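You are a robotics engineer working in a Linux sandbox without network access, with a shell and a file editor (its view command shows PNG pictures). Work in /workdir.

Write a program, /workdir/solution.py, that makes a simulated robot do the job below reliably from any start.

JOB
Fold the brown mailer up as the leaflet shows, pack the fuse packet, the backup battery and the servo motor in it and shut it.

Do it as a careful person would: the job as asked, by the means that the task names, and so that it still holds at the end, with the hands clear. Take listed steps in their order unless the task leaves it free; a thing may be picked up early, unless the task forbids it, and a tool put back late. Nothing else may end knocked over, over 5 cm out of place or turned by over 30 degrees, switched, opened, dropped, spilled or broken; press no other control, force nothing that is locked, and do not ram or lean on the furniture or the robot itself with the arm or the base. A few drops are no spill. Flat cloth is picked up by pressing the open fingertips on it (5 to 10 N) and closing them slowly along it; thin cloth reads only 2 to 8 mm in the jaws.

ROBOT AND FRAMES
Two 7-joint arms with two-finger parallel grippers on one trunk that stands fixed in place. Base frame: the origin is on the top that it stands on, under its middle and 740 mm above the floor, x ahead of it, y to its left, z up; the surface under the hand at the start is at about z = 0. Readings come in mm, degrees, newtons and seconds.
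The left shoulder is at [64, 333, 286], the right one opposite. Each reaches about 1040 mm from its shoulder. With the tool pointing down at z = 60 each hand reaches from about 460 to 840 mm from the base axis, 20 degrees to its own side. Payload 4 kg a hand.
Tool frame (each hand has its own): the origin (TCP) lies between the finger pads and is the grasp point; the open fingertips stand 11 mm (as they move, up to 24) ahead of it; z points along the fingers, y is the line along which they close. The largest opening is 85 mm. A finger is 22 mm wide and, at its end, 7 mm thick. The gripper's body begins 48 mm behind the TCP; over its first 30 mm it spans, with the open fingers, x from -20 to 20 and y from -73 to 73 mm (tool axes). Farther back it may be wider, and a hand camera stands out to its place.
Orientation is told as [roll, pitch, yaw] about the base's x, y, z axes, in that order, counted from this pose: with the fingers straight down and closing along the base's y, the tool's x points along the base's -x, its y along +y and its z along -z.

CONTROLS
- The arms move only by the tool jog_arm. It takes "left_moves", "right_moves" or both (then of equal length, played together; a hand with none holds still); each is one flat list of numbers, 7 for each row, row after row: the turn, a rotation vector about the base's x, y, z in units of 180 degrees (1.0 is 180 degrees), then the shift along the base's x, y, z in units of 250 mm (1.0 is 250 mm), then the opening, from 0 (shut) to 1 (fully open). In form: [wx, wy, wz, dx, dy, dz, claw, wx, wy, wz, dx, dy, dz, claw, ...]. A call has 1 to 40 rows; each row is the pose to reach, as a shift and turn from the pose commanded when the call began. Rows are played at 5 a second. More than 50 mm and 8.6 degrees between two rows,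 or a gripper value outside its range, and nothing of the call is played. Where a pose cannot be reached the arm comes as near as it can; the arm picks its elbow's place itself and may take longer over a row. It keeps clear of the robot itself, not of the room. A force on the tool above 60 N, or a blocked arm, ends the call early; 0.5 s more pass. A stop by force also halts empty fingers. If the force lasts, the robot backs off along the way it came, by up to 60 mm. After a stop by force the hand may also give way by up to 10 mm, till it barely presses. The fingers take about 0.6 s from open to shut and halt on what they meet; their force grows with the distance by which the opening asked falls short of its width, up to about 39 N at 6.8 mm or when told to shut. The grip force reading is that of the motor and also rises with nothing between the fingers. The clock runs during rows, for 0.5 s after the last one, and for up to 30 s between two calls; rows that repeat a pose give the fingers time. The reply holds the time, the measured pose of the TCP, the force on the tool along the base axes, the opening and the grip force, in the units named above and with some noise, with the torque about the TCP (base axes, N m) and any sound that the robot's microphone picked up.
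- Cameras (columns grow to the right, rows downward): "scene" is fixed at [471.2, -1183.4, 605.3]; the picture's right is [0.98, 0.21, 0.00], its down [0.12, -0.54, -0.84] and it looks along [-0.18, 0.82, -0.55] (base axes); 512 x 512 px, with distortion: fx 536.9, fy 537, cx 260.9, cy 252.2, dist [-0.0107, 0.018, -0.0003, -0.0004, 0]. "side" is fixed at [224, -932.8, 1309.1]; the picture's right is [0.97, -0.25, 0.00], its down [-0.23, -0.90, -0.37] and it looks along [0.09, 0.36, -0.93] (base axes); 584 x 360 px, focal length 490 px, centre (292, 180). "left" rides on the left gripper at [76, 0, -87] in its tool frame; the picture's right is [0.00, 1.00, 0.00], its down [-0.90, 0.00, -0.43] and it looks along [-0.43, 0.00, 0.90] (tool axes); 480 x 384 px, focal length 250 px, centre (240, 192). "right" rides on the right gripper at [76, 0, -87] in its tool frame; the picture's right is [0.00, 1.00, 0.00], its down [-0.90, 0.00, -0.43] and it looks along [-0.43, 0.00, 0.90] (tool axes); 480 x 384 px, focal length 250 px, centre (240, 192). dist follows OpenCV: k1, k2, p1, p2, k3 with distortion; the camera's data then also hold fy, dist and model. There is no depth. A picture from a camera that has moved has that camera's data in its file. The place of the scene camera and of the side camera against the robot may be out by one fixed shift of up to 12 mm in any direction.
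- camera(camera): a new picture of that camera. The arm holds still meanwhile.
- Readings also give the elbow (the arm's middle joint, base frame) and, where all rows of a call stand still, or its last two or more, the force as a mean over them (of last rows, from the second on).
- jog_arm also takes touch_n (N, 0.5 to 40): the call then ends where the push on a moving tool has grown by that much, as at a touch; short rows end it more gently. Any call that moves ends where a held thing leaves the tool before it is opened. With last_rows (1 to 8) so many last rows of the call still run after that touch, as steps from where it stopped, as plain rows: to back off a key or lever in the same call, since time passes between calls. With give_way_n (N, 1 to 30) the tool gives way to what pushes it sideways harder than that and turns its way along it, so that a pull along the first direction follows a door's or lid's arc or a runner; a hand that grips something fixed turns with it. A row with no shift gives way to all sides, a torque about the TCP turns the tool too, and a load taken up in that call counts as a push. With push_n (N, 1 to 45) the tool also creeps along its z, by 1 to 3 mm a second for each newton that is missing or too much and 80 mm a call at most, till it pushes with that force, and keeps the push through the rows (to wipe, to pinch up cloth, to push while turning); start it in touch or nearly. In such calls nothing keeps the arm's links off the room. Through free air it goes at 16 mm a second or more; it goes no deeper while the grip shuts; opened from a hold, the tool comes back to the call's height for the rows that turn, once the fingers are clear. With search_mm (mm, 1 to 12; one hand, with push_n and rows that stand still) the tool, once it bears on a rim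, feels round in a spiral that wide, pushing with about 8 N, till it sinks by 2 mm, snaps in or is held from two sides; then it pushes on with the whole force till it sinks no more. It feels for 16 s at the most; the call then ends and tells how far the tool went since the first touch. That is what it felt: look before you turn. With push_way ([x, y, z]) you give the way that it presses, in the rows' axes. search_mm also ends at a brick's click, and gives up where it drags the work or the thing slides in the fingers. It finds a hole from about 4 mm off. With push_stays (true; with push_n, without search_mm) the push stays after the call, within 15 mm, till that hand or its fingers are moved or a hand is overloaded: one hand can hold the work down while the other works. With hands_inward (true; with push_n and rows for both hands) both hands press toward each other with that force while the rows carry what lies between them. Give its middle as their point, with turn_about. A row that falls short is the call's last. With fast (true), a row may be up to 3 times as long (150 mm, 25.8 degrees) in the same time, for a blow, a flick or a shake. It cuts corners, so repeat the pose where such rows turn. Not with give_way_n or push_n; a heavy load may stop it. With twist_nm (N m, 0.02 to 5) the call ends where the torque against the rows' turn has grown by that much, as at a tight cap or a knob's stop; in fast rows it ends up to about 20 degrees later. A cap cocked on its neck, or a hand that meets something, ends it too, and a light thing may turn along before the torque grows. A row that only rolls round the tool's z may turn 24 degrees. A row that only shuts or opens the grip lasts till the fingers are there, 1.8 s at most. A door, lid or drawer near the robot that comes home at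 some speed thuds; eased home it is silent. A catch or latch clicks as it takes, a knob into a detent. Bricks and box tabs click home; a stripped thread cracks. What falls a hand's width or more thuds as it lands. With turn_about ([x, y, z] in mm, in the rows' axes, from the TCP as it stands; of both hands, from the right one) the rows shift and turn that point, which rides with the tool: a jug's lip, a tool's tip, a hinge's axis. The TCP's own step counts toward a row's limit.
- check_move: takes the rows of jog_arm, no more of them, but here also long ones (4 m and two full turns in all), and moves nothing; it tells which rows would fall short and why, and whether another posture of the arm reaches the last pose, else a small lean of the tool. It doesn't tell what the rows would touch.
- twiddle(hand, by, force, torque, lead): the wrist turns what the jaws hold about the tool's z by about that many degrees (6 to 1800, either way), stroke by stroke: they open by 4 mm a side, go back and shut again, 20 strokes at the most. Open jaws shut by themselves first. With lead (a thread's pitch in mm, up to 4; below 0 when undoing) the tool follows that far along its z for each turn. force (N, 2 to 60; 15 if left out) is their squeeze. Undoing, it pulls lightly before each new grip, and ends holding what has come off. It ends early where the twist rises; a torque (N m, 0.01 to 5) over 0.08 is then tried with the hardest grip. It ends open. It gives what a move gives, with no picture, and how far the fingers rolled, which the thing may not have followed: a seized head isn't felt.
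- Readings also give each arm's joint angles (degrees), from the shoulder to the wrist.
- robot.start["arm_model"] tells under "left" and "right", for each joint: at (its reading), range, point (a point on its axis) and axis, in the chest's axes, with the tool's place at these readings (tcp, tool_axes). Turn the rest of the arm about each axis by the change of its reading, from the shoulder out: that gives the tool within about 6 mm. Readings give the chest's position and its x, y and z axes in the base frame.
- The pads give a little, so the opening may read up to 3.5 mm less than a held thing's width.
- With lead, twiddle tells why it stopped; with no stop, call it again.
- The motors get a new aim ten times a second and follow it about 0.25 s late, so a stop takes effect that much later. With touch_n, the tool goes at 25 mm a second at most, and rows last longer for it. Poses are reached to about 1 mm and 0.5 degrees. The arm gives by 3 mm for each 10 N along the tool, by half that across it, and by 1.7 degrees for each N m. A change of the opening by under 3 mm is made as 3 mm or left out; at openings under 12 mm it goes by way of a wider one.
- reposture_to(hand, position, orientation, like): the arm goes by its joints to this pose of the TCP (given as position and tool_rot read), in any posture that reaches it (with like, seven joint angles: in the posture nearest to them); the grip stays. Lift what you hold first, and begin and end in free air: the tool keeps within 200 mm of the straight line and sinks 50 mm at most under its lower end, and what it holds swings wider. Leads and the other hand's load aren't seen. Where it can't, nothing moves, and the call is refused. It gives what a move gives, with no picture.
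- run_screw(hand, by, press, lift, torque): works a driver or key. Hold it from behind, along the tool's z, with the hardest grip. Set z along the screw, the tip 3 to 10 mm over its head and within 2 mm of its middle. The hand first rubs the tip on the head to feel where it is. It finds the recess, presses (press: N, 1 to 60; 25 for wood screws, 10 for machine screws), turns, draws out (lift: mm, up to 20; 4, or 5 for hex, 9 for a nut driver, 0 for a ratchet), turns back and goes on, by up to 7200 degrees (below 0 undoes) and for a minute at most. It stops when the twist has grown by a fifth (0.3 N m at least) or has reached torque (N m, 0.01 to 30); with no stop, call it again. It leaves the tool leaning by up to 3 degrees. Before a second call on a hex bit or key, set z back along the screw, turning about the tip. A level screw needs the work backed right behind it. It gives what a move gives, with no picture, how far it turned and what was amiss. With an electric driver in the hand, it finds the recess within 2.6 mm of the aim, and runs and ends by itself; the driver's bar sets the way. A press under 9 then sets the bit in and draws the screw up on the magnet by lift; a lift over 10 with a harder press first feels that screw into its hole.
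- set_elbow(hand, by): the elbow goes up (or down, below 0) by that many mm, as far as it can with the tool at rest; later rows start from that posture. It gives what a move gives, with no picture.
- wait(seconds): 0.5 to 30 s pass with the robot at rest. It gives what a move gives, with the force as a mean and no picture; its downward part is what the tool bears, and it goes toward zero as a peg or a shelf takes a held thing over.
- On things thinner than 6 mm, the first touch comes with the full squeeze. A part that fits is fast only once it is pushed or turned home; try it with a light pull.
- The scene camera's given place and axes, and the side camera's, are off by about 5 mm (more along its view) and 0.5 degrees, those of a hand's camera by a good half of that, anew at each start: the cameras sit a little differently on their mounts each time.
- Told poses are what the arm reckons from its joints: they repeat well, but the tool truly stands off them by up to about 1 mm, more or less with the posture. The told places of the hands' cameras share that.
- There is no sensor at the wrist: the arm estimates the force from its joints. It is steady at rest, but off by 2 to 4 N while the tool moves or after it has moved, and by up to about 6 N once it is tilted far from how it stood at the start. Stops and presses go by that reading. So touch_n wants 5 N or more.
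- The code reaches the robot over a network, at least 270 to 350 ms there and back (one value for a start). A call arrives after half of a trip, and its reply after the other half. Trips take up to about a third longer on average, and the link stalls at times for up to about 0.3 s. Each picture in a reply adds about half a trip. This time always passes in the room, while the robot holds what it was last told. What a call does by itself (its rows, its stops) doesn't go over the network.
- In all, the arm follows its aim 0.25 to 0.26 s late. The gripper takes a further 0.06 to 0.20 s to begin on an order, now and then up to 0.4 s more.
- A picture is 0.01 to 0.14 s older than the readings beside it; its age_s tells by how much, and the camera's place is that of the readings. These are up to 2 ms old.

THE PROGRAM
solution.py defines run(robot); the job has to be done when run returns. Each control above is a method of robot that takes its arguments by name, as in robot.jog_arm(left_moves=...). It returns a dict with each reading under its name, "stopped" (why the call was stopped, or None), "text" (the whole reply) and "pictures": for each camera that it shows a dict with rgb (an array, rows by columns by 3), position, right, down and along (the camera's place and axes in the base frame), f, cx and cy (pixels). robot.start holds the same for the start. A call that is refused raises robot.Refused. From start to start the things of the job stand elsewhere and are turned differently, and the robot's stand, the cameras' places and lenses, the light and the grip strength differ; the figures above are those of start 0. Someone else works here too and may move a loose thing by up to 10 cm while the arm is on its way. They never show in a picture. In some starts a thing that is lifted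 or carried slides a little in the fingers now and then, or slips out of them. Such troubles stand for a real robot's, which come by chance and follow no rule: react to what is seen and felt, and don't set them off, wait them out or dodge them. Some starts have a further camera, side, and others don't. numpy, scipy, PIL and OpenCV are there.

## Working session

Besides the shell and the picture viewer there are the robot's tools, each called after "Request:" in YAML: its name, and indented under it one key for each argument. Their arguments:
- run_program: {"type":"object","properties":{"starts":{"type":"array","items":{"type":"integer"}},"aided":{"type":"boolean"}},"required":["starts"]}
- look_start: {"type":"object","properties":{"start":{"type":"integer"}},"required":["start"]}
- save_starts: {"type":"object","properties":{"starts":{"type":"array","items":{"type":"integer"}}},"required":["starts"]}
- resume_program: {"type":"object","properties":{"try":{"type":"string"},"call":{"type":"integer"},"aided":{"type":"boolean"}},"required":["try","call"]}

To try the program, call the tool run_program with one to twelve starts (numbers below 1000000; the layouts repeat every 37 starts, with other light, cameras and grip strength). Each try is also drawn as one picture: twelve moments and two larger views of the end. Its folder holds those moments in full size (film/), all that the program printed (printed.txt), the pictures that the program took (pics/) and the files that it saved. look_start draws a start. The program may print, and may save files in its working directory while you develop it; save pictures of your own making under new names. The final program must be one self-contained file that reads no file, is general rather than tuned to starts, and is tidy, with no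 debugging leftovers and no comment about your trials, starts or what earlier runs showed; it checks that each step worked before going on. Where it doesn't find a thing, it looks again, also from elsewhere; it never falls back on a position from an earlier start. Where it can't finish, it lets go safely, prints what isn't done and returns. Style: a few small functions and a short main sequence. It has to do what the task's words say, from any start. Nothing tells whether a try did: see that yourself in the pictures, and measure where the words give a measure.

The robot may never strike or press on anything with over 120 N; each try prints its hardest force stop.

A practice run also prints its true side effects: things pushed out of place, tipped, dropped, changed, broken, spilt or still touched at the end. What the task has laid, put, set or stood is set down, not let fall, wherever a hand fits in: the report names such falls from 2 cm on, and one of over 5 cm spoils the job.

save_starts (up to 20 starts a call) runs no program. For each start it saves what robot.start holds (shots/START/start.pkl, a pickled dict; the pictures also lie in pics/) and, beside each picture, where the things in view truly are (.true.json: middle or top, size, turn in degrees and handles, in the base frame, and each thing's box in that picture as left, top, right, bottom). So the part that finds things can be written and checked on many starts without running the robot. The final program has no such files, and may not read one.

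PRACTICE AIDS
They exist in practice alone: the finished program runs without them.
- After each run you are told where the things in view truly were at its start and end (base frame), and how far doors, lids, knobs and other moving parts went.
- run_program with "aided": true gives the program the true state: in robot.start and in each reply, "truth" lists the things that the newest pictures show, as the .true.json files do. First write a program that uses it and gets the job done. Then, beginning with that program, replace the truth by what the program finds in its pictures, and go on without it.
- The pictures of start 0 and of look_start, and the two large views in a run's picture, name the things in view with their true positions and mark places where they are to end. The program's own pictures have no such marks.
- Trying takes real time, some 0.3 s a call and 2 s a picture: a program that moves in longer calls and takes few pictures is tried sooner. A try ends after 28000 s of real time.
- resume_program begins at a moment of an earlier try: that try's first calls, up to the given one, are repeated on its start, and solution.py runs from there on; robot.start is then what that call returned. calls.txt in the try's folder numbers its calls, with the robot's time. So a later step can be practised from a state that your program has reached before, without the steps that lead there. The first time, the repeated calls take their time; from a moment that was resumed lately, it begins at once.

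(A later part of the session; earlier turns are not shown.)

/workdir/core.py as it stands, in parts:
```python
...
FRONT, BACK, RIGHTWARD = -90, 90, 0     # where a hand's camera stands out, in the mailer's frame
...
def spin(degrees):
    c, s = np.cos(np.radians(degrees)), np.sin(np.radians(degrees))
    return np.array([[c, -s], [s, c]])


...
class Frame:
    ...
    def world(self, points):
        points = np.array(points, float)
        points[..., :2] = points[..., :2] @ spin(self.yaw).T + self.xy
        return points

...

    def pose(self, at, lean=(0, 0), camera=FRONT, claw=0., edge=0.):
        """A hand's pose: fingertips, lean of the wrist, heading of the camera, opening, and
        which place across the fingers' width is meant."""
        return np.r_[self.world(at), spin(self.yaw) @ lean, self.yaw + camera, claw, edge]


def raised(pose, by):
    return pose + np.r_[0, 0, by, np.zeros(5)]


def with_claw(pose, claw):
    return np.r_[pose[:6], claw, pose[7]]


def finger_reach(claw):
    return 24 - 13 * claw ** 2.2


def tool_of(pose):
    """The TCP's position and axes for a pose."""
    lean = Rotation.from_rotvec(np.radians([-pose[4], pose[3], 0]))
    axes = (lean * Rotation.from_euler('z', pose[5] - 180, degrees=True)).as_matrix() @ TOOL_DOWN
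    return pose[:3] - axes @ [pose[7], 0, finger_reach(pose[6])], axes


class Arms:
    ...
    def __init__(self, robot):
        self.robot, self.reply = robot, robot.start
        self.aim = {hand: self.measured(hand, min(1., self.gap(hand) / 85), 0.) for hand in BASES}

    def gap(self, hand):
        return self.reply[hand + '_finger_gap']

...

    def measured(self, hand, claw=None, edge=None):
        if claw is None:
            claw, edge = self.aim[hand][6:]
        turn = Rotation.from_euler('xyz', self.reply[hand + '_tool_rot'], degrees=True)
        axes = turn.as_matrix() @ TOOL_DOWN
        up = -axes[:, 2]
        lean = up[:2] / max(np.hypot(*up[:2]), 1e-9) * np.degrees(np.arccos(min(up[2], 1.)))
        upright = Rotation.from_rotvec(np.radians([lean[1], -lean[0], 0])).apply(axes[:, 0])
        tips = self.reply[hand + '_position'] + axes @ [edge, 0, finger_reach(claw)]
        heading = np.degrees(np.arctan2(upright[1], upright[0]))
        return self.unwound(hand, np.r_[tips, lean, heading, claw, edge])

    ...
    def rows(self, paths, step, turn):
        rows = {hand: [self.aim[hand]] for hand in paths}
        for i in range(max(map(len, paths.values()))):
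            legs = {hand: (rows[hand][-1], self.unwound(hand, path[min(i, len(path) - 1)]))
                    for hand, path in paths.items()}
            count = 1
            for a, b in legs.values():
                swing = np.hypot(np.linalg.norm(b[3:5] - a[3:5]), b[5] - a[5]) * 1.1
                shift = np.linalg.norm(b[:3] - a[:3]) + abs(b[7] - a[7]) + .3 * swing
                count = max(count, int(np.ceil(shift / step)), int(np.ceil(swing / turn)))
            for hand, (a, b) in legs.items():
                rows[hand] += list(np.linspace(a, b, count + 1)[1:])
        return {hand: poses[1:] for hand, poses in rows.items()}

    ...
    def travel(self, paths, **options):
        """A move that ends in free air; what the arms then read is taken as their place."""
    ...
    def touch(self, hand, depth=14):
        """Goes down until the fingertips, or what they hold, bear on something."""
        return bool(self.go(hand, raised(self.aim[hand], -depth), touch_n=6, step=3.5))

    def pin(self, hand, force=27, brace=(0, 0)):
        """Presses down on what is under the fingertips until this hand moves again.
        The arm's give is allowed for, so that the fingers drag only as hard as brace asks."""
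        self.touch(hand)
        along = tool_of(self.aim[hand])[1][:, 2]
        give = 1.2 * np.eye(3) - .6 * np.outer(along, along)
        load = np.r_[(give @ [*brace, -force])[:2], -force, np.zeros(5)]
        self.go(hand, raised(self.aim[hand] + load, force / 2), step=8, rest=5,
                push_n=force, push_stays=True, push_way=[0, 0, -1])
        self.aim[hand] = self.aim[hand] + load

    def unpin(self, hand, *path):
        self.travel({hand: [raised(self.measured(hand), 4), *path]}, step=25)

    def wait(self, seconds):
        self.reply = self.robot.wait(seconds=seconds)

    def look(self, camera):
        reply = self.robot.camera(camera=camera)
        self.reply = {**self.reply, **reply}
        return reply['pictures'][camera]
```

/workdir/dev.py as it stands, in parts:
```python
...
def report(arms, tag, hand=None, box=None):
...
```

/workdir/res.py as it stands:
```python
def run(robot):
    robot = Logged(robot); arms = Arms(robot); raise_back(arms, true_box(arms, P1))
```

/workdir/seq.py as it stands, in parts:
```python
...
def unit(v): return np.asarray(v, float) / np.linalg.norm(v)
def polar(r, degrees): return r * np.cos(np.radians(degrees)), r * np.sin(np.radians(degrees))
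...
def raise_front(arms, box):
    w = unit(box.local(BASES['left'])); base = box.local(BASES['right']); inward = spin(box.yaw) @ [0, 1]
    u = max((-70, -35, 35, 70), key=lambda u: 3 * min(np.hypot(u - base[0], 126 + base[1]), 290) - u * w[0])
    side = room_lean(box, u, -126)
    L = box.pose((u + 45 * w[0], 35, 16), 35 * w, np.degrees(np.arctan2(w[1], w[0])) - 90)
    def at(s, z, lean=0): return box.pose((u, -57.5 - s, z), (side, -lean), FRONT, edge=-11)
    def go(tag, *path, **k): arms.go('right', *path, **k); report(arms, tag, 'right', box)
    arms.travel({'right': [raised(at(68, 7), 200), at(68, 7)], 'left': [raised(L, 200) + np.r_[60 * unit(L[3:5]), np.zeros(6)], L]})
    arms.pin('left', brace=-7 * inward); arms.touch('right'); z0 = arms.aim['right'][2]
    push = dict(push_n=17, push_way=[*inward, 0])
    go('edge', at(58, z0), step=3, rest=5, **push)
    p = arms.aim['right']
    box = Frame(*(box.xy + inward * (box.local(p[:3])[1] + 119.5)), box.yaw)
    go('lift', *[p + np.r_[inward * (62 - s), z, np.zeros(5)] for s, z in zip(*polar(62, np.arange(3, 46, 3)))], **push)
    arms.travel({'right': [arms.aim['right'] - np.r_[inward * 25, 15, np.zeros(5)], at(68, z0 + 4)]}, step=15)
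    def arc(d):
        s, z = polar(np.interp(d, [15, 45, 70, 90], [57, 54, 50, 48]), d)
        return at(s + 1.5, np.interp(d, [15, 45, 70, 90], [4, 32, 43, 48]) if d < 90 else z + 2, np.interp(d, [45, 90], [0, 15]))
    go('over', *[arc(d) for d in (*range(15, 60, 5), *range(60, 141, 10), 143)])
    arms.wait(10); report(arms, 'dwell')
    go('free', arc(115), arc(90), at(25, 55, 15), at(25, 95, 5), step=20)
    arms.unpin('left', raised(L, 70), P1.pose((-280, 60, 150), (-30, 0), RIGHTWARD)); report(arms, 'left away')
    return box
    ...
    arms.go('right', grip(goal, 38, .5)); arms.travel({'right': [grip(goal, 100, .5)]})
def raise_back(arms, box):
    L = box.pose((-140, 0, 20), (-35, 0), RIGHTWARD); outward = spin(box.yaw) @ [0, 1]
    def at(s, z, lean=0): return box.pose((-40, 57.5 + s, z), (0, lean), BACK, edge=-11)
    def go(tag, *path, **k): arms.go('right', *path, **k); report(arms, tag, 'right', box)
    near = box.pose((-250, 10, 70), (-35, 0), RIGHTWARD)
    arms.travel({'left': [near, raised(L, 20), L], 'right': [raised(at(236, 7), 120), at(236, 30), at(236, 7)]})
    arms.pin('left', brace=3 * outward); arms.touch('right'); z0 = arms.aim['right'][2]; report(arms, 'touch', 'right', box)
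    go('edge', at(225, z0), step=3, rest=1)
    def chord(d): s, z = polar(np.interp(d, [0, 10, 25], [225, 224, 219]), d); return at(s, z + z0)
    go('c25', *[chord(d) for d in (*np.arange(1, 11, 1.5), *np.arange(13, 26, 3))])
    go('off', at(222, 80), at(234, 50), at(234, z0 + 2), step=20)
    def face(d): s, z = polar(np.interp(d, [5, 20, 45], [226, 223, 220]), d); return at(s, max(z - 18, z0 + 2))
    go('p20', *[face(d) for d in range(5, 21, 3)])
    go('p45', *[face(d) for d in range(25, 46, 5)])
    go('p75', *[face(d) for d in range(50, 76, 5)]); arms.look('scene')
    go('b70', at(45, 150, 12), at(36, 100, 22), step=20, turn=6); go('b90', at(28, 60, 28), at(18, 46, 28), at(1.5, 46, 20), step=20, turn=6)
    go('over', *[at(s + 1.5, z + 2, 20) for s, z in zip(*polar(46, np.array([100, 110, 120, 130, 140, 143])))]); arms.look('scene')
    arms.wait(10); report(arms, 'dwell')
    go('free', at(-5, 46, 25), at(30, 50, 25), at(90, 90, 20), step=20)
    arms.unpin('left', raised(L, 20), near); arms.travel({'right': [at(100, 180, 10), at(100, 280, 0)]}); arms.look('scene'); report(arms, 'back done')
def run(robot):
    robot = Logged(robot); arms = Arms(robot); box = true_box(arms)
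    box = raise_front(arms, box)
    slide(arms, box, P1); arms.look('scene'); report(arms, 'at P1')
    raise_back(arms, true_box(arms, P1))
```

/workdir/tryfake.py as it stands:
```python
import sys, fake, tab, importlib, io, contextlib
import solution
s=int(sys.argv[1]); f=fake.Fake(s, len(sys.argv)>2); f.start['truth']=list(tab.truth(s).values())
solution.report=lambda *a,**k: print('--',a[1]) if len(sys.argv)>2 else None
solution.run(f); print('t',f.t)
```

Request:
resume_program:
  try: "runs/023_start33"
  call: 17
  aided: true

```text
start 33: the program ran to its end; ended at 107 s after 20 calls; force stops 0; side effects: none; picture: runs/024_start33/film.png
truly, at the start (base frame, mm): brown mailer middle [318.0, -444.0, 2.0], turned -69.0 degrees; fuse packet middle [503.0, -657.0, 9.0], turned -113.0 degrees; brown mailer inside top [322.0, -442.0, 3.0], turned -69.0 degrees; backup battery middle [641.0, -555.0, 9.0], turned -105.0 degrees; servo motor middle [449.0, -722.0, 9.0], turned 118.0 degrees; leaflet middle [607.0, -165.0, 133.0], turned -42.0 degrees; brown mailer right back ear middle [443.0, -526.0, 2.0], turned to 0.0 degrees (shut 90.0, open 0.0); brown mailer right lid wing middle [523.0, -485.0, 2.0], turned to 0.0 degrees (shut 90.0, open 0.0); brown mailer right outer wall middle [364.0, -565.0, 2.0], turned to -0.0 degrees (shut 90.0, open 0.0); brown mailer back wall middle [402.0, -412.0, 2.0], turned to -0.0 degrees (shut 90.0, open 0.0); brown mailer right wall top middle [376.0, -598.0, 2.0], turned to 0.0 degrees (shut 90.0, open 0.0); brown mailer lid middle [484.0, -382.0, 2.0], turned to -0.0 degrees (shut 90.0, open 0.0); brown mailer right inner wall middle [388.0, -630.0, 2.0], turned to 0.0 degrees (shut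 90.0, open 0.0); brown mailer right front ear middle [278.0, -587.0, 2.0], turned to -0.0 degrees (shut 90.0, open 0.0); brown mailer tuck flap middle [562.0, -352.0, 2.0], turned to -0.0 degrees (shut 90.0, open 0.0); brown mailer front wall middle [235.0, -475.0, 2.0], turned to 0.0 degrees (shut 90.0, open 0.0)
truly, at the end (base frame, mm): brown mailer middle [264.0, -449.0, 3.0], turned -71.0 degrees; fuse packet middle [503.0, -657.0, 9.0], turned -113.0 degrees; brown mailer inside top [268.0, -448.0, 4.0], turned -71.0 degrees; backup battery middle [641.0, -555.0, 9.0], turned -105.0 degrees; servo motor middle [449.0, -722.0, 9.0], turned 118.0 degrees; brown mailer left inner wall middle [198.0, -261.0, 4.0], turned to -0.0 degrees (shut 90.0, open 0.0); brown mailer left wall top middle [210.0, -294.0, 3.0], turned to 1.3 degrees (shut 90.0, open 0.0); pink cloth middle [181.0, -59.0, 17.0], its own corners [[122.0, -114.0, 1.0], [200.0, -96.0, 1.0], [264.0, 38.0, 1.0], [152.0, 24.0, 6.0]], 26% lying open; brown mailer left outer wall middle [221.0, -327.0, 3.0], turned to 0.0 degrees (shut 90.0, open 0.0); brown mailer left front ear middle [167.0, -356.0, 34.0], turned to -0.8 degrees (shut 90.0, open 0.0); blue cloth middle [24.0, -187.0, 23.0], its own corners [[24.0, -181.0, 1.0], [75.0, -227.0, 1.0], [113.0, -222.0, 3.0], [-37.0, -138.0, 16.0]], 18% lying open; brown mailer left back ear middle [307.0, -307.0, 2.0], turned to 0.0 degrees (shut 90.0, open 0.0); brown mailer left lid wing middle [391.0, -288.0, 21.0], turned to 0.1 degrees (shut 90.0, open 0.0); brown mailer tuck flap middle [501.0, -366.0, 51.0], turned to 0.7 degrees (shut 90.0, open 0.0); brown mailer front wall middle [207.0, -469.0, 35.0], turned to 82.6 degrees (shut 90.0, open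 0.0); brown mailer lid middle [427.0, -392.0, 21.0], turned to 20.4 degrees (shut 90.0, open 0.0)
truly, parts that move: brown mailer right back ear turns from 90 (shut) to 0 (open) degrees: 0 at the start, 0 to 2.3 on the way, 1.2 at the end; brown mailer right lid wing turns from 90 (shut) to 0 (open) degrees: 0 at the start, 0 to 1.2 on the way, 1.2 at the end; brown mailer right outer wall turns from 90 (shut) to 0 (open) degrees: -0 at the start, -0 to 2.6 on the way, 0.4 at the end; brown mailer back wall turns from 90 (shut) to 0 (open) degrees: -0 at the start, -0 to 9.1 on the way, 1.4 at the end; brown mailer right wall top turns from 90 (shut) to 0 (open) degrees: 0 at the start, 0 to 0.5 on the way, 0.5 at the end; brown mailer lid turns from 90 (shut) to 0 (open) degrees: -0 at the start, -0.1 to 44.2 on the way, 20.4 at the end; brown mailer right inner wall turns from 90 (shut) to 0 (open) degrees: 0 at the start, 0 to 0 on the way, 0 at the end; brown mailer right front ear turns from 90 (shut) to 0 (open) degrees: -0 at the start, -9.2 to 0.1 on the way, -0.8 at the end
touch t66 [266, -449, 2] -70.0 front=83 | r [-40 294   0] F[0 1 1]
edge t68 [266, -450, 2] -70.0 front=83 | r [-39 288   2] F[ 1  6 -2]
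c25 t72 [265, -450, 2] -70.0 back=6 front=83 lid=23 tuck=8 | r [-38 262  96] F[ 0 10  2]
off t74 [265, -450, 2] -70.0 front=83 lid=4 | r [-40 292   1] F[1 1 0]
p20 t76 [264, -451, 2] -70.0 back=3 front=83 lid=19 tuck=4 | r [-39 273  61] F[ 2 10  1]
p45 t78 [264, -451, 2] -70.0 back=9 front=83 lid=44 tuck=6 | r [-40 214 138] F[1 2 0]
p75 t80 [264, -451, 2] -71.0 front=83 lid=20 | r [-40 114 194] F[0 1 0]
b70 t83 [264, -451, 2] -71.0 front=83 lid=20 | r [-40  94 100] F[ 0  1 -1]
b90 t85 [264, -451, 2] -71.0 front=83 lid=20 | r [-40  59  46] F[0 1 0]
over t87 [264, -451, 2] -71.0 front=83 lid=20 | r [-40  23  29] F[ 1  2 -1]
dwell t99 [264, -451, 2] -71.0 front=83 lid=20
free t102 [264, -451, 2] -71.0 front=83 lid=20 | r [-40 148  90] F[1 0 0]
     resync left [ 0.2  0.5  5.6  0.2 -1.8 -0.1  0.   0. ]
back done t106 [264, -449, 3] -71.0 tilt 1 front=83 lid=20
```

```bash
cd /workdir; python3 - <<'EOF'
s=open('core.py').read()
s=s.replace('''    def pose(self, at, lean=(0, 0), camera=FRONT, claw=0., edge=0.):
        """A hand's pose: fingertips, lean of the wrist, heading of the camera, opening, and
        which place across the fingers' width is meant."""
        return np.r_[self.world(at), spin(self.yaw) @ lean, self.yaw + camera, claw, edge]


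def raised(pose, by):
    return pose + np.r_[0, 0, by, np.zeros(5)]


def with_claw(pose, claw):
    return np.r_[pose[:6], claw, pose[7]]
''','''    def way(self, u, v):
        return spin(self.yaw) @ [u, v]

    def pose(self, at, lean=(0, 0), camera=FRONT, claw=0., spot=(0, 0)):
        """A hand's pose: fingertips, lean of the wrist, heading of the camera, opening, and
        the spot at the fingertips, along the tool's x and y, that is meant."""
        return np.r_[self.world(at), self.way(*lean), self.yaw + camera, claw, spot]


def shifted(pose, way=(0, 0), up=0):
    return pose + np.r_[way, up, np.zeros(6)]


def raised(pose, by):
    return shifted(pose, up=by)


def with_claw(pose, claw):
    return np.r_[pose[:6], claw, pose[7:]]
''')
s=s.replace("axes @ [pose[7], 0, finger_reach(pose[6])]","axes @ [*pose[7:], finger_reach(pose[6])]")
s=s.replace("self.measured(hand, min(1., self.gap(hand) / 85), 0.)","self.measured(hand, [min(1., self.gap(hand) / 85), 0, 0])")
s=s.replace('''    def measured(self, hand, claw=None, edge=None):
        if claw is None:
            claw, edge = self.aim[hand][6:]
''','''    def measured(self, hand, fingers=None):
        claw, *spot = fingers or self.aim[hand][6:]
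''')
s=s.replace("axes @ [edge, 0, finger_reach(claw)]","axes @ [*spot, finger_reach(claw)]").replace("heading, claw, edge])","heading, claw, spot])")
s=s.replace("abs(b[7] - a[7]) + .3 * swing","np.linalg.norm(b[7:] - a[7:]) + .3 * swing")
s=s.replace('''        load = np.r_[(give @ [*brace, -force])[:2], -force, np.zeros(5)]
        self.go(hand, raised(self.aim[hand] + load, force / 2), step=8, rest=5,
                push_n=force, push_stays=True, push_way=[0, 0, -1])
        self.aim[hand] = self.aim[hand] + load
''','''        aside = (give @ [*brace, -force])[:2]
        self.go(hand, shifted(self.aim[hand], aside, -force / 2), step=8, rest=5,
                push_n=force, push_stays=True, push_way=[0, 0, -1])
        self.aim[hand] = shifted(self.aim[hand], aside, -force)
''')
open('core.py','w').write(s)
s=open('seq.py').read()
s=s.replace("edge=-11","spot=(-11, 0)")
s=s.replace("raised(L, 200) + np.r_[60 * unit(L[3:5]), np.zeros(6)]","shifted(L, 60 * unit(L[3:5]), 200)")
s=s.replace("p + np.r_[inward * (62 - s), z, np.zeros(5)]","shifted(p, inward * (62 - s), z)").replace("arms.aim['right'] - np.r_[inward * 25, 15, np.zeros(5)]","shifted(arms.aim['right'], -25 * inward, -15)")
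old=s[s.index("def raise_back"):s.index("def run(")]
new='''def raise_back(arms, box):
    L = box.pose((-140, 0, 20), (-35, 0), RIGHTWARD); near = box.pose((-250, 10, 70), (-35, 0), RIGHTWARD)
    def pad(s, z, lean): return box.pose((-40, 57.5 + s, z), (0, lean), RIGHTWARD, .6, (0, -25.5))
    def tip(s, z, lean): return box.pose((-20, 57.5 + s, z), (0, lean), RIGHTWARD, 0, (0, 6))
    def go(tag, *path, **k): arms.go('right', *path, **k); report(arms, tag, 'right', box)
    arms.travel({'left': [near, raised(L, 20), L], 'right': [pad(200, 120, 8), pad(236, 30, 8), pad(236, 9, 8)]})
    arms.pin('left', brace=box.way(0, 3)); arms.touch('right'); z0 = arms.aim['right'][2]; report(arms, 'touch', 'right', box)
    go('edge', pad(225, z0, 8), step=3, rest=1)
    def chord(d): s, z = polar(np.interp(d, [0, 10, 25], [225, 224, 219]), d); return pad(s, z + z0, 8)
    go('c25', *[chord(d) for d in (*np.arange(1, 11, 1.5), *np.arange(13, 26, 3))])
    go('off', pad(222, 80, 12), pad(236, 50, 20), pad(234, z0 + 3, 25), step=20)
    def face(d):
        lean = np.interp(d, [60, 110], [25, 0]); s, z = polar(227, d); lap = min(18, (z - z0 - 3) / np.cos(np.radians(lean)))
        ds, dz = polar(lap, 90 - lean); return pad(s - ds, z - dz, lean)
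    go('p20', *[face(d) for d in range(2, 21, 3)])
    go('p45', *[face(d) for d in range(25, 46, 5)])
    go('p75', *[face(d) for d in range(51, 76, 6)])
    go('p110', *[face(d) for d in range(82, 111, 7)]); arms.look('scene')
    go('off', face(100), face(90), pad(0, 260, 10), tip(150, 240, 25), tip(195, 170, 35), tip(175, 90, 40))
    go('b70', tip(120, 55, 40), tip(50, 46, 40), step=25); go('b90', tip(1.5, 46, 38), step=20, turn=6)
    go('over', *[tip(s + 1.5, z + 2, 30) for s, z in zip(*polar(46, np.array([100, 110, 120, 130, 140, 143])))]); arms.look('scene')
    arms.wait(10); report(arms, 'dwell')
    go('free', tip(-15, 46, 30), tip(10, 50, 35), tip(90, 90, 30), step=20)
    arms.unpin('left', raised(L, 20), near); arms.travel({'right': [tip(100, 180, 20), tip(100, 280, 0)]}); arms.look('scene'); report(arms, 'back done')
'''
s=s.replace(old,new)
open('seq.py','w').write(s)
EOF
cat core.py dev.py seq.py > solution.py; python3 tryfake.py 33; cat core.py dev.py seq.py res.py > solution.py
```

```text
     resync left [10.3 -4.3 27.  -0.  -0.   0.   0.   0.   0. ]
     resync left [-0.8 -8.4 27.   0.  -0.  -0.   0.   0.   0. ]
t 107.90000000000055
```

Request:
resume_program:
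  try: "runs/023_start33"
  call: 17
  aided: true

```text
start 33: the program ran to its end; ended at 112 s after 22 calls; force stops 0; side effects: none; picture: runs/025_start33/film.png
truly, at the start (base frame, mm): brown mailer middle [318.0, -444.0, 2.0], turned -69.0 degrees; fuse packet middle [503.0, -657.0, 9.0], turned -113.0 degrees; brown mailer inside top [322.0, -442.0, 3.0], turned -69.0 degrees; backup battery middle [641.0, -555.0, 9.0], turned -105.0 degrees; servo motor middle [449.0, -722.0, 9.0], turned 118.0 degrees; leaflet middle [607.0, -165.0, 133.0], turned -42.0 degrees; brown mailer right back ear middle [443.0, -526.0, 2.0], turned to 0.0 degrees (shut 90.0, open 0.0); brown mailer right lid wing middle [523.0, -485.0, 2.0], turned to 0.0 degrees (shut 90.0, open 0.0); brown mailer right outer wall middle [364.0, -565.0, 2.0], turned to -0.0 degrees (shut 90.0, open 0.0); brown mailer back wall middle [402.0, -412.0, 2.0], turned to -0.0 degrees (shut 90.0, open 0.0); brown mailer right wall top middle [376.0, -598.0, 2.0], turned to 0.0 degrees (shut 90.0, open 0.0); brown mailer lid middle [484.0, -382.0, 2.0], turned to -0.0 degrees (shut 90.0, open 0.0); brown mailer right inner wall middle [388.0, -630.0, 2.0], turned to 0.0 degrees (shut 90.0, open 0.0); brown mailer right front ear middle [278.0, -587.0, 2.0], turned to -0.0 degrees (shut 90.0, open 0.0); brown mailer tuck flap middle [562.0, -352.0, 2.0], turned to -0.0 degrees (shut 90.0, open 0.0); brown mailer front wall middle [235.0, -475.0, 2.0], turned to 0.0 degrees (shut 90.0, open 0.0)
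truly, at the end (base frame, mm): brown mailer middle [263.0, -449.0, 2.0], turned -71.0 degrees; fuse packet middle [503.0, -657.0, 9.0], turned -113.0 degrees; brown mailer inside top [267.0, -448.0, 3.0], turned -71.0 degrees; backup battery middle [641.0, -555.0, 9.0], turned -105.0 degrees; servo motor middle [449.0, -722.0, 9.0], turned 118.0 degrees; brown mailer left inner wall middle [198.0, -261.0, 2.0], turned to -0.0 degrees (shut 90.0, open 0.0); brown mailer left wall top middle [209.0, -294.0, 2.0], turned to 1.3 degrees (shut 90.0, open 0.0); brown mailer tuck flap middle [330.0, -426.0, 203.0], turned to 1.2 degrees (shut 90.0, open 0.0); pink cloth middle [181.0, -59.0, 17.0], its own corners [[122.0, -114.0, 1.0], [200.0, -96.0, 1.0], [264.0, 38.0, 1.0], [152.0, 24.0, 6.0]], 26% lying open; brown mailer left outer wall middle [221.0, -327.0, 2.0], turned to -0.0 degrees (shut 90.0, open 0.0); brown mailer left back ear middle [283.0, -315.0, 31.0], turned to -1.0 degrees (shut 90.0, open 0.0); brown mailer left lid wing middle [293.0, -322.0, 120.0], turned to 0.1 degrees (shut 90.0, open 0.0); brown mailer left front ear middle [165.0, -356.0, 31.0], turned to -0.8 degrees (shut 90.0, open 0.0); blue cloth middle [24.0, -187.0, 23.0], its own corners [[24.0, -181.0, 1.0], [75.0, -227.0, 1.0], [113.0, -222.0, 3.0], [-37.0, -138.0, 16.0]], 18% lying open; brown mailer lid middle [329.0, -427.0, 120.0], turned to 8.9 degrees (shut 90.0, open 0.0); brown mailer right lid wing middle [365.0, -531.0, 120.0], turned to 1.2 degrees (shut 90.0, open 0.0)
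truly, parts that move: brown mailer right back ear turns from 90 (shut) to 0 (open) degrees: 0 at the start, -4.1 to 1.3 on the way, -4.1 at the end; brown mailer right lid wing turns from 90 (shut) to 0 (open) degrees: 0 at the start, 0 to 1.3 on the way, 1.2 at the end; brown mailer right outer wall turns from 90 (shut) to 0 (open) degrees: -0 at the start, -0 to 0.6 on the way, 0.6 at the end; brown mailer back wall turns from 90 (shut) to 0 (open) degrees: -0 at the start, -0 to 137.4 on the way, 80 at the end; brown mailer right wall top turns from 90 (shut) to 0 (open) degrees: 0 at the start, 0 to 0.5 on the way, 0.5 at the end; brown mailer lid turns from 90 (shut) to 0 (open) degrees: -0 at the start, -0 to 23.4 on the way, 8.9 at the end; brown mailer right inner wall turns from 90 (shut) to 0 (open) degrees: 0 at the start, 0 to 0 on the way, 0 at the end; brown mailer right front ear turns from 90 (shut) to 0 (open) degrees: -0 at the start, -0.8 to -0 on the way, -0.8 at the end
touch t66 [266, -450, 2] -70.0 front=83 | r [-40 294   1] F[0 1 2]
edge t68 [266, -450, 2] -70.0 front=83 | r [-40 287   2] F[ 2  8 -1]
c25 t71 [266, -450, 2] -70.0 back=10 front=83 lid=18 tuck=8 | r [-39 262  97] F[3 9 2]
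off t73 [266, -450, 2] -70.0 front=83 lid=2 | r [-40 292   3] F[1 2 0]
p20 t76 [264, -451, 2] -71.0 back=8 front=83 lid=14 tuck=3 | r [-40 266  62] F[1 7 0]
p45 t78 [264, -451, 2] -71.0 back=26 front=83 lid=23 tuck=5 | r [-40 211 143] F[ 2  2 -1]
p75 t80 [264, -451, 2] -71.0 back=57 front=83 lid=23 tuck=4 | r [-40 111 201] F[ 1  2 -2]
p110 t81 [264, -451, 2] -71.0 back=97 front=83 lid=20 tuck=4 | r [-40 -20 194] F[0 3 0]
off t86 [264, -451, 2] -71.0 back=41 front=83 lid=8 | r [-20 233  90] F[1 2 0]
b70 t88 [264, -451, 2] -71.0 back=60 lid=10 | r [-20 107  45] F[1 3 0]
b90 t89 [264, -451, 2] -71.0 back=86 lid=9 | r [-20  60  46] F[0 5 1]
over t92 [263, -451, 2] -71.0 back=136 front=83 LBE=-2 lid=9 | r [-20  24  31] F[0 5 7]
dwell t103 [263, -451, 2] -71.0 back=137 front=83 LBE=-4 lid=9 RBE=-4
free t106 [263, -451, 2] -71.0 back=80 front=83 lid=9 | r [-20 148  90] F[0 0 0]
     resync left [ 0.3  1.   6.2  0.2 -1.6  0.   0.   0.   0. ]
back done t111 [263, -449, 2] -71.0 lid=9
```

```bash
cd /workdir; ls; cat core.py
```

```text
allfake.py
core.py
dev.py
e1.py
e2.py
e3.py
fake.py
geo.py
lib.py
mont.py
pics
res.py
runs
seq.py
seq1.py
shots
solution.py
start0
tab.py
tryfake.py
v
vis.py
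import re

import numpy as np
import cv2
from scipy.optimize import least_squares
from scipy.spatial.transform import Rotation

BASES = {'left': np.array([60., 330.]), 'right': np.array([60., -330.])}
TOOL_DOWN = np.diag([-1., 1., -1.])
FRONT, BACK, RIGHTWARD = -90, 90, 0     # where a hand's camera stands out, in the mailer's frame


class Unfinished(Exception):
    """A step could not be done."""


def spin(degrees):
    c, s = np.cos(np.radians(degrees)), np.sin(np.radians(degrees))
    return np.array([[c, -s], [s, c]])


def wrap(degrees, span=360):
    return (degrees + span / 2) % span - span / 2


class Frame:
    """A place and a turn on the table. The mailer's u runs along it, its v toward the lid."""

    def __init__(self, x, y, yaw):
        self.xy, self.yaw = np.array([x, y], float), float(yaw)

    def world(self, points):
        points = np.array(points, float)
        points[..., :2] = points[..., :2] @ spin(self.yaw).T + self.xy
        return points

    def local(self, points):
        points = np.array(points, float)
        points[..., :2] = (points[..., :2] - self.xy) @ spin(self.yaw)
        return points

    def way(self, u, v):
        return spin(self.yaw) @ [u, v]

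    def pose(self, at, lean=(0, 0), camera=FRONT, claw=0., spot=(0, 0)):
        """A hand's pose: fingertips, lean of the wrist, heading of the camera, opening, and
        the spot at the fingertips, along the tool's x and y, that is meant."""
        return np.r_[self.world(at), self.way(*lean), self.yaw + camera, claw, spot]


def shifted(pose, way=(0, 0), up=0):
    return pose + np.r_[way, up, np.zeros(6)]


def raised(pose, by):
    return shifted(pose, up=by)


def with_claw(pose, claw):
    return np.r_[pose[:6], claw, pose[7:]]


def finger_reach(claw):
    return 24 - 13 * claw ** 2.2


def tool_of(pose):
    """The TCP's position and axes for a pose."""
    lean = Rotation.from_rotvec(np.radians([-pose[4], pose[3], 0]))
    axes = (lean * Rotation.from_euler('z', pose[5] - 180, degrees=True)).as_matrix() @ TOOL_DOWN
    return pose[:3] - axes @ [*pose[7:], finger_reach(pose[6])], axes


class Arms:
    """Moves both hands through poses and keeps the newest readings."""

    def __init__(self, robot):
        self.robot, self.reply = robot, robot.start
        self.aim = {hand: self.measured(hand, [min(1., self.gap(hand) / 85), 0, 0]) for hand in BASES}

    def gap(self, hand):
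        return self.reply[hand + '_finger_gap']

    def force(self, hand):
        return np.array(self.reply[hand + '_ft_force'])

    def measured(self, hand, fingers=None):
        claw, *spot = fingers or self.aim[hand][6:]
        turn = Rotation.from_euler('xyz', self.reply[hand + '_tool_rot'], degrees=True)
        axes = turn.as_matrix() @ TOOL_DOWN
        up = -axes[:, 2]
        lean = up[:2] / max(np.hypot(*up[:2]), 1e-9) * np.degrees(np.arccos(min(up[2], 1.)))
        upright = Rotation.from_rotvec(np.radians([lean[1], -lean[0], 0])).apply(axes[:, 0])
        tips = self.reply[hand + '_position'] + axes @ [*spot, finger_reach(claw)]
        heading = np.degrees(np.arctan2(upright[1], upright[0]))
        return self.unwound(hand, np.r_[tips, lean, heading, claw, spot])

    @staticmethod
    def unwound(hand, pose):
        """The same pose, counted so that the wrist never turns through its stop on the way there."""
        way = pose[:2] + 5 * pose[3:5] - BASES[hand]
        away = np.degrees(np.arctan2(way[1], way[0]))
        return np.r_[pose[:5], away + wrap(pose[5] - away), pose[6:]]

    def rows(self, paths, step, turn):
        rows = {hand: [self.aim[hand]] for hand in paths}
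        for i in range(max(map(len, paths.values()))):
            legs = {hand: (rows[hand][-1], self.unwound(hand, path[min(i, len(path) - 1)]))
                    for hand, path in paths.items()}
            count = 1
            for a, b in legs.values():
                swing = np.hypot(np.linalg.norm(b[3:5] - a[3:5]), b[5] - a[5]) * 1.1
                shift = np.linalg.norm(b[:3] - a[:3]) + np.linalg.norm(b[7:] - a[7:]) + .3 * swing
                count = max(count, int(np.ceil(shift / step)), int(np.ceil(swing / turn)))
            for hand, (a, b) in legs.items():
                rows[hand] += list(np.linspace(a, b, count + 1)[1:])
        return {hand: poses[1:] for hand, poses in rows.items()}

    def play(self, rows, **options):
        moves = {}
        for hand, poses in rows.items():
            place, axes = tool_of(self.aim[hand])
            moves[hand + '_moves'] = flat = []
            for pose in poses:
                p, a = tool_of(pose)
                row = np.r_[Rotation.from_matrix(a @ axes.T).as_rotvec() / np.pi, (p - place) / 250]
                flat += [float(x) for x in row] + [float(np.clip(pose[6], 0, 1))]
            self.aim[hand] = pose
        self.reply = self.robot.jog_arm(**moves, **options)
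        for hand in rows:
            if 'touch_n' in options:
                self.aim[hand] = np.r_[self.aim[hand][:2], self.measured(hand)[2], self.aim[hand][3:]]
            elif self.reply['stopped'] or 'push_n' in options:
                self.aim[hand] = self.measured(hand)
        return self.reply['stopped']

    def move(self, paths, step=40., turn=8., rest=0, **options):
        """Plays the hands' paths together. Tells why the move stopped, or None.
        Card that comes off the fingers, or a load that slips, doesn't end the move."""
        rows = {hand: poses + poses[-1:] * rest for hand, poses in self.rows(paths, step, turn).items()}
        while all(rows.values()):
            stopped = self.play({hand: poses[:40] for hand, poses in rows.items()}, **options)
            if stopped and 'left the tool' not in self.reply['text']:
                return stopped
            if stopped:
                row = int(re.search(r'stopped in row (\d+)', self.reply['text'])[1])
                rows = self.rows({hand: poses[row - 1:] for hand, poses in rows.items()}, step, turn)
            else:
                rows = {hand: poses[40:] for hand, poses in rows.items()}
        return None

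    def go(self, hand, *path, **options):
        return self.move({hand: path}, **options)

    def travel(self, paths, **options):
        """A move that ends in free air; what the arms then read is taken as their place."""
        stopped = self.move(paths, **options)
        for hand in paths:
            off = self.measured(hand) - self.aim[hand]
            if np.linalg.norm(off[:3]) > 1.5 or np.linalg.norm(off[3:6]) > 1:
                print('     resync', hand, off.round(1))
                self.aim[hand] = self.measured(hand)
        if stopped:
            raise Unfinished('a hand met something on its way')

    def touch(self, hand, depth=14):
        """Goes down until the fingertips, or what they hold, bear on something."""
        return bool(self.go(hand, raised(self.aim[hand], -depth), touch_n=6, step=3.5))

    def pin(self, hand, force=27, brace=(0, 0)):
        """Presses down on what is under the fingertips until this hand moves again.
        The arm's give is allowed for, so that the fingers drag only as hard as brace asks."""
        self.touch(hand)
        along = tool_of(self.aim[hand])[1][:, 2]
        give = 1.2 * np.eye(3) - .6 * np.outer(along, along)
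        aside = (give @ [*brace, -force])[:2]
        self.go(hand, shifted(self.aim[hand], aside, -force / 2), step=8, rest=5,
                push_n=force, push_stays=True, push_way=[0, 0, -1])
        self.aim[hand] = shifted(self.aim[hand], aside, -force)

    def unpin(self, hand, *path):
        self.travel({hand: [raised(self.measured(hand), 4), *path]}, step=25)

    def wait(self, seconds):
        self.reply = self.robot.wait(seconds=seconds)

    def look(self, camera):
        reply = self.robot.camera(camera=camera)
        self.reply = {**self.reply, **reply}
        return reply['pictures'][camera]
```

```bash
cd /workdir; cat dev.py seq.py res.py; tail -5 runs/025_start33/calls.txt
```

```text
np.set_printoptions(precision=1, suppress=True, linewidth=200)
def things(reply): return {x['name']: x for x in (reply.get('truth') or [])}
SEEN = {}
def true_box(arms, default=None):
    m = things(arms.reply).get('brown mailer')
    return Frame(*m['centre'][:2], m['yaw']) if m else default
SHORT = lambda n: ''.join(w[0] for w in n.split()).upper() if n.count(' ') > 1 else n.split()[0]
def report(arms, tag, hand=None, box=None):
    T = things(arms.reply); m = T.get('brown mailer', {})
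    s = '%s t%.0f %s %s' % (tag, arms.reply['clock'], [int(v) for v in m.get('centre', [])], m.get('yaw'))
    if m.get('tilt'): s += ' tilt %s' % m['tilt']
    s += ' ' + ' '.join('%s=%.0f' % (SHORT(n[13:]), x['now']) for n, x in sorted(T.items()) if n.startswith('brown mailer ') and abs(x.get('now', 0)) > 1.5)
    if hand:
        F = arms.force(hand); F[:2] = F[:2] @ spin(box.yaw)
        s += ' | %s %s F%s' % (hand[0], box.local(arms.measured(hand)[:3]).round(0).astype(int), F.round(0).astype(int))
        if arms.aim[hand][6] < .3 and arms.gap(hand) > .5: s += ' gap %s' % arms.gap(hand)
    extra = [l for l in arms.reply['text'].split('\n') if not l.startswith(('clock', 'left', 'right', 'chest', 'stopped in row', 'stops so', 'taken')) and l]
    print(s, *[e[:150] for e in extra])
class Logged:
    def __init__(s, r): s.r = r; s.start = r.start; s.Refused = r.Refused; s.n = 0; s.verbose = False
    def __getattr__(s, name):
        f = getattr(s.r, name)
        def call(**k):
            rep = f(**k); s.n += 1
            extra = [l for l in rep['text'].split('\n') if l and not l.startswith(('clock', 'left_', 'right_', 'chest', 'left ', 'right ', 'stops so far'))]
            if s.verbose: print('   #%d %s' % (s.n, name), {a: b for a, b in k.items() if 'moves' not in a}, rep['text'].replace('\n', ' | '))
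            elif (extra or rep['stopped']) and 'left the tool' not in rep['text'] and not ('touch_n' in k and rep['stopped']) and name != 'camera': print('   #%d %s' % (s.n, name), [e[:200] for e in extra])
            return rep
        return call
P1 = Frame(265, -449, -70)
P2 = Frame(345, -385, -55)
def unit(v): return np.asarray(v, float) / np.linalg.norm(v)
def polar(r, degrees): return r * np.cos(np.radians(degrees)), r * np.sin(np.radians(degrees))
def room_lean(box, u, v):
    """A lean along the mailer that keeps the right wrist off its own base."""
    base = box.local(BASES['right'])
    return np.interp(np.hypot(u - base[0], v - base[1]), [200, 290], [20, 0]) * np.sign(u - base[0])
def raise_front(arms, box):
    w = unit(box.local(BASES['left'])); base = box.local(BASES['right']); inward = spin(box.yaw) @ [0, 1]
    u = max((-70, -35, 35, 70), key=lambda u: 3 * min(np.hypot(u - base[0], 126 + base[1]), 290) - u * w[0])
    side = room_lean(box, u, -126)
    L = box.pose((u + 45 * w[0], 35, 16), 35 * w, np.degrees(np.arctan2(w[1], w[0])) - 90)
    def at(s, z, lean=0): return box.pose((u, -57.5 - s, z), (side, -lean), FRONT, spot=(-11, 0))
    def go(tag, *path, **k): arms.go('right', *path, **k); report(arms, tag, 'right', box)
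    arms.travel({'right': [raised(at(68, 7), 200), at(68, 7)], 'left': [shifted(L, 60 * unit(L[3:5]), 200), L]})
    arms.pin('left', brace=-7 * inward); arms.touch('right'); z0 = arms.aim['right'][2]
    push = dict(push_n=17, push_way=[*inward, 0])
    go('edge', at(58, z0), step=3, rest=5, **push)
    p = arms.aim['right']
    box = Frame(*(box.xy + inward * (box.local(p[:3])[1] + 119.5)), box.yaw)
    go('lift', *[shifted(p, inward * (62 - s), z) for s, z in zip(*polar(62, np.arange(3, 46, 3)))], **push)
    arms.travel({'right': [shifted(arms.aim['right'], -25 * inward, -15), at(68, z0 + 4)]}, step=15)
    def arc(d):
        s, z = polar(np.interp(d, [15, 45, 70, 90], [57, 54, 50, 48]), d)
        return at(s + 1.5, np.interp(d, [15, 45, 70, 90], [4, 32, 43, 48]) if d < 90 else z + 2, np.interp(d, [45, 90], [0, 15]))
    go('over', *[arc(d) for d in (*range(15, 60, 5), *range(60, 141, 10), 143)])
    arms.wait(10); report(arms, 'dwell')
    go('free', arc(115), arc(90), at(25, 55, 15), at(25, 95, 5), step=20)
    arms.unpin('left', raised(L, 70), P1.pose((-280, 60, 150), (-30, 0), RIGHTWARD)); report(arms, 'left away')
    return box
def slide(arms, box, goal, at=(75, -57.5)):
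    def grip(frame, z, claw): return frame.pose((*at, z), (room_lean(frame, *at), 0), RIGHTWARD, claw)
    arms.travel({'right': [grip(box, 95, .6), grip(box, 38, .6)]})
    arms.go('right', grip(box, 38, 0.)); report(arms, 'pinched', 'right', box)
    n = int(abs(goal.yaw - box.yaw) // 6) + 1
    arms.go('right', *[grip(Frame(*(box.xy + (goal.xy - box.xy) * t), box.yaw + (goal.yaw - box.yaw) * t), 38, 0.) for t in np.linspace(0, 1, n + 1)[1:]], step=25)
    report(arms, 'slid', 'right', goal)
    arms.go('right', grip(goal, 38, .5)); arms.travel({'right': [grip(goal, 100, .5)]})
def raise_back(arms, box):
    L = box.pose((-140, 0, 20), (-35, 0), RIGHTWARD); near = box.pose((-250, 10, 70), (-35, 0), RIGHTWARD)
    def pad(s, z, lean): return box.pose((-40, 57.5 + s, z), (0, lean), RIGHTWARD, .6, (0, -25.5))
    def tip(s, z, lean): return box.pose((-20, 57.5 + s, z), (0, lean), RIGHTWARD, 0, (0, 6))
    def go(tag, *path, **k): arms.go('right', *path, **k); report(arms, tag, 'right', box)
    arms.travel({'left': [near, raised(L, 20), L], 'right': [pad(200, 120, 8), pad(236, 30, 8), pad(236, 9, 8)]})
    arms.pin('left', brace=box.way(0, 3)); arms.touch('right'); z0 = arms.aim['right'][2]; report(arms, 'touch', 'right', box)
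    go('edge', pad(225, z0, 8), step=3, rest=1)
    def chord(d): s, z = polar(np.interp(d, [0, 10, 25], [225, 224, 219]), d); return pad(s, z + z0, 8)
    go('c25', *[chord(d) for d in (*np.arange(1, 11, 1.5), *np.arange(13, 26, 3))])
    go('off', pad(222, 80, 12), pad(236, 50, 20), pad(234, z0 + 3, 25), step=20)
    def face(d):
        lean = np.interp(d, [60, 110], [25, 0]); s, z = polar(227, d); lap = min(18, (z - z0 - 3) / np.cos(np.radians(lean)))
        ds, dz = polar(lap, 90 - lean); return pad(s - ds, z - dz, lean)
    go('p20', *[face(d) for d in range(2, 21, 3)])
    go('p45', *[face(d) for d in range(25, 46, 5)])
    go('p75', *[face(d) for d in range(51, 76, 6)])
    go('p110', *[face(d) for d in range(82, 111, 7)]); arms.look('scene')
    go('off', face(100), face(90), pad(0, 260, 10), tip(150, 240, 25), tip(195, 170, 35), tip(175, 90, 40))
    go('b70', tip(120, 55, 40), tip(50, 46, 40), step=25); go('b90', tip(1.5, 46, 38), step=20, turn=6)
    go('over', *[tip(s + 1.5, z + 2, 30) for s, z in zip(*polar(46, np.array([100, 110, 120, 130, 140, 143])))]); arms.look('scene')
    arms.wait(10); report(arms, 'dwell')
    go('free', tip(-15, 46, 30), tip(10, 50, 35), tip(90, 90, 30), step=20)
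    arms.unpin('left', raised(L, 20), near); arms.travel({'right': [tip(100, 180, 20), tip(100, 280, 0)]}); arms.look('scene'); report(arms, 'back done')
def run(robot):
    robot = Logged(robot); arms = Arms(robot); box = true_box(arms)
    box = raise_front(arms, box)
    slide(arms, box, P1); arms.look('scene'); report(arms, 'at P1')
    raise_back(arms, true_box(arms, P1))
def run(robot):
    robot = Logged(robot); arms = Arms(robot); raise_back(arms, true_box(arms, P1))
35 103.3 s wait
36 106.0 s jog_arm
37 108.8 s jog_arm
38 110.9 s jog_arm
39 111.2 s camera
```

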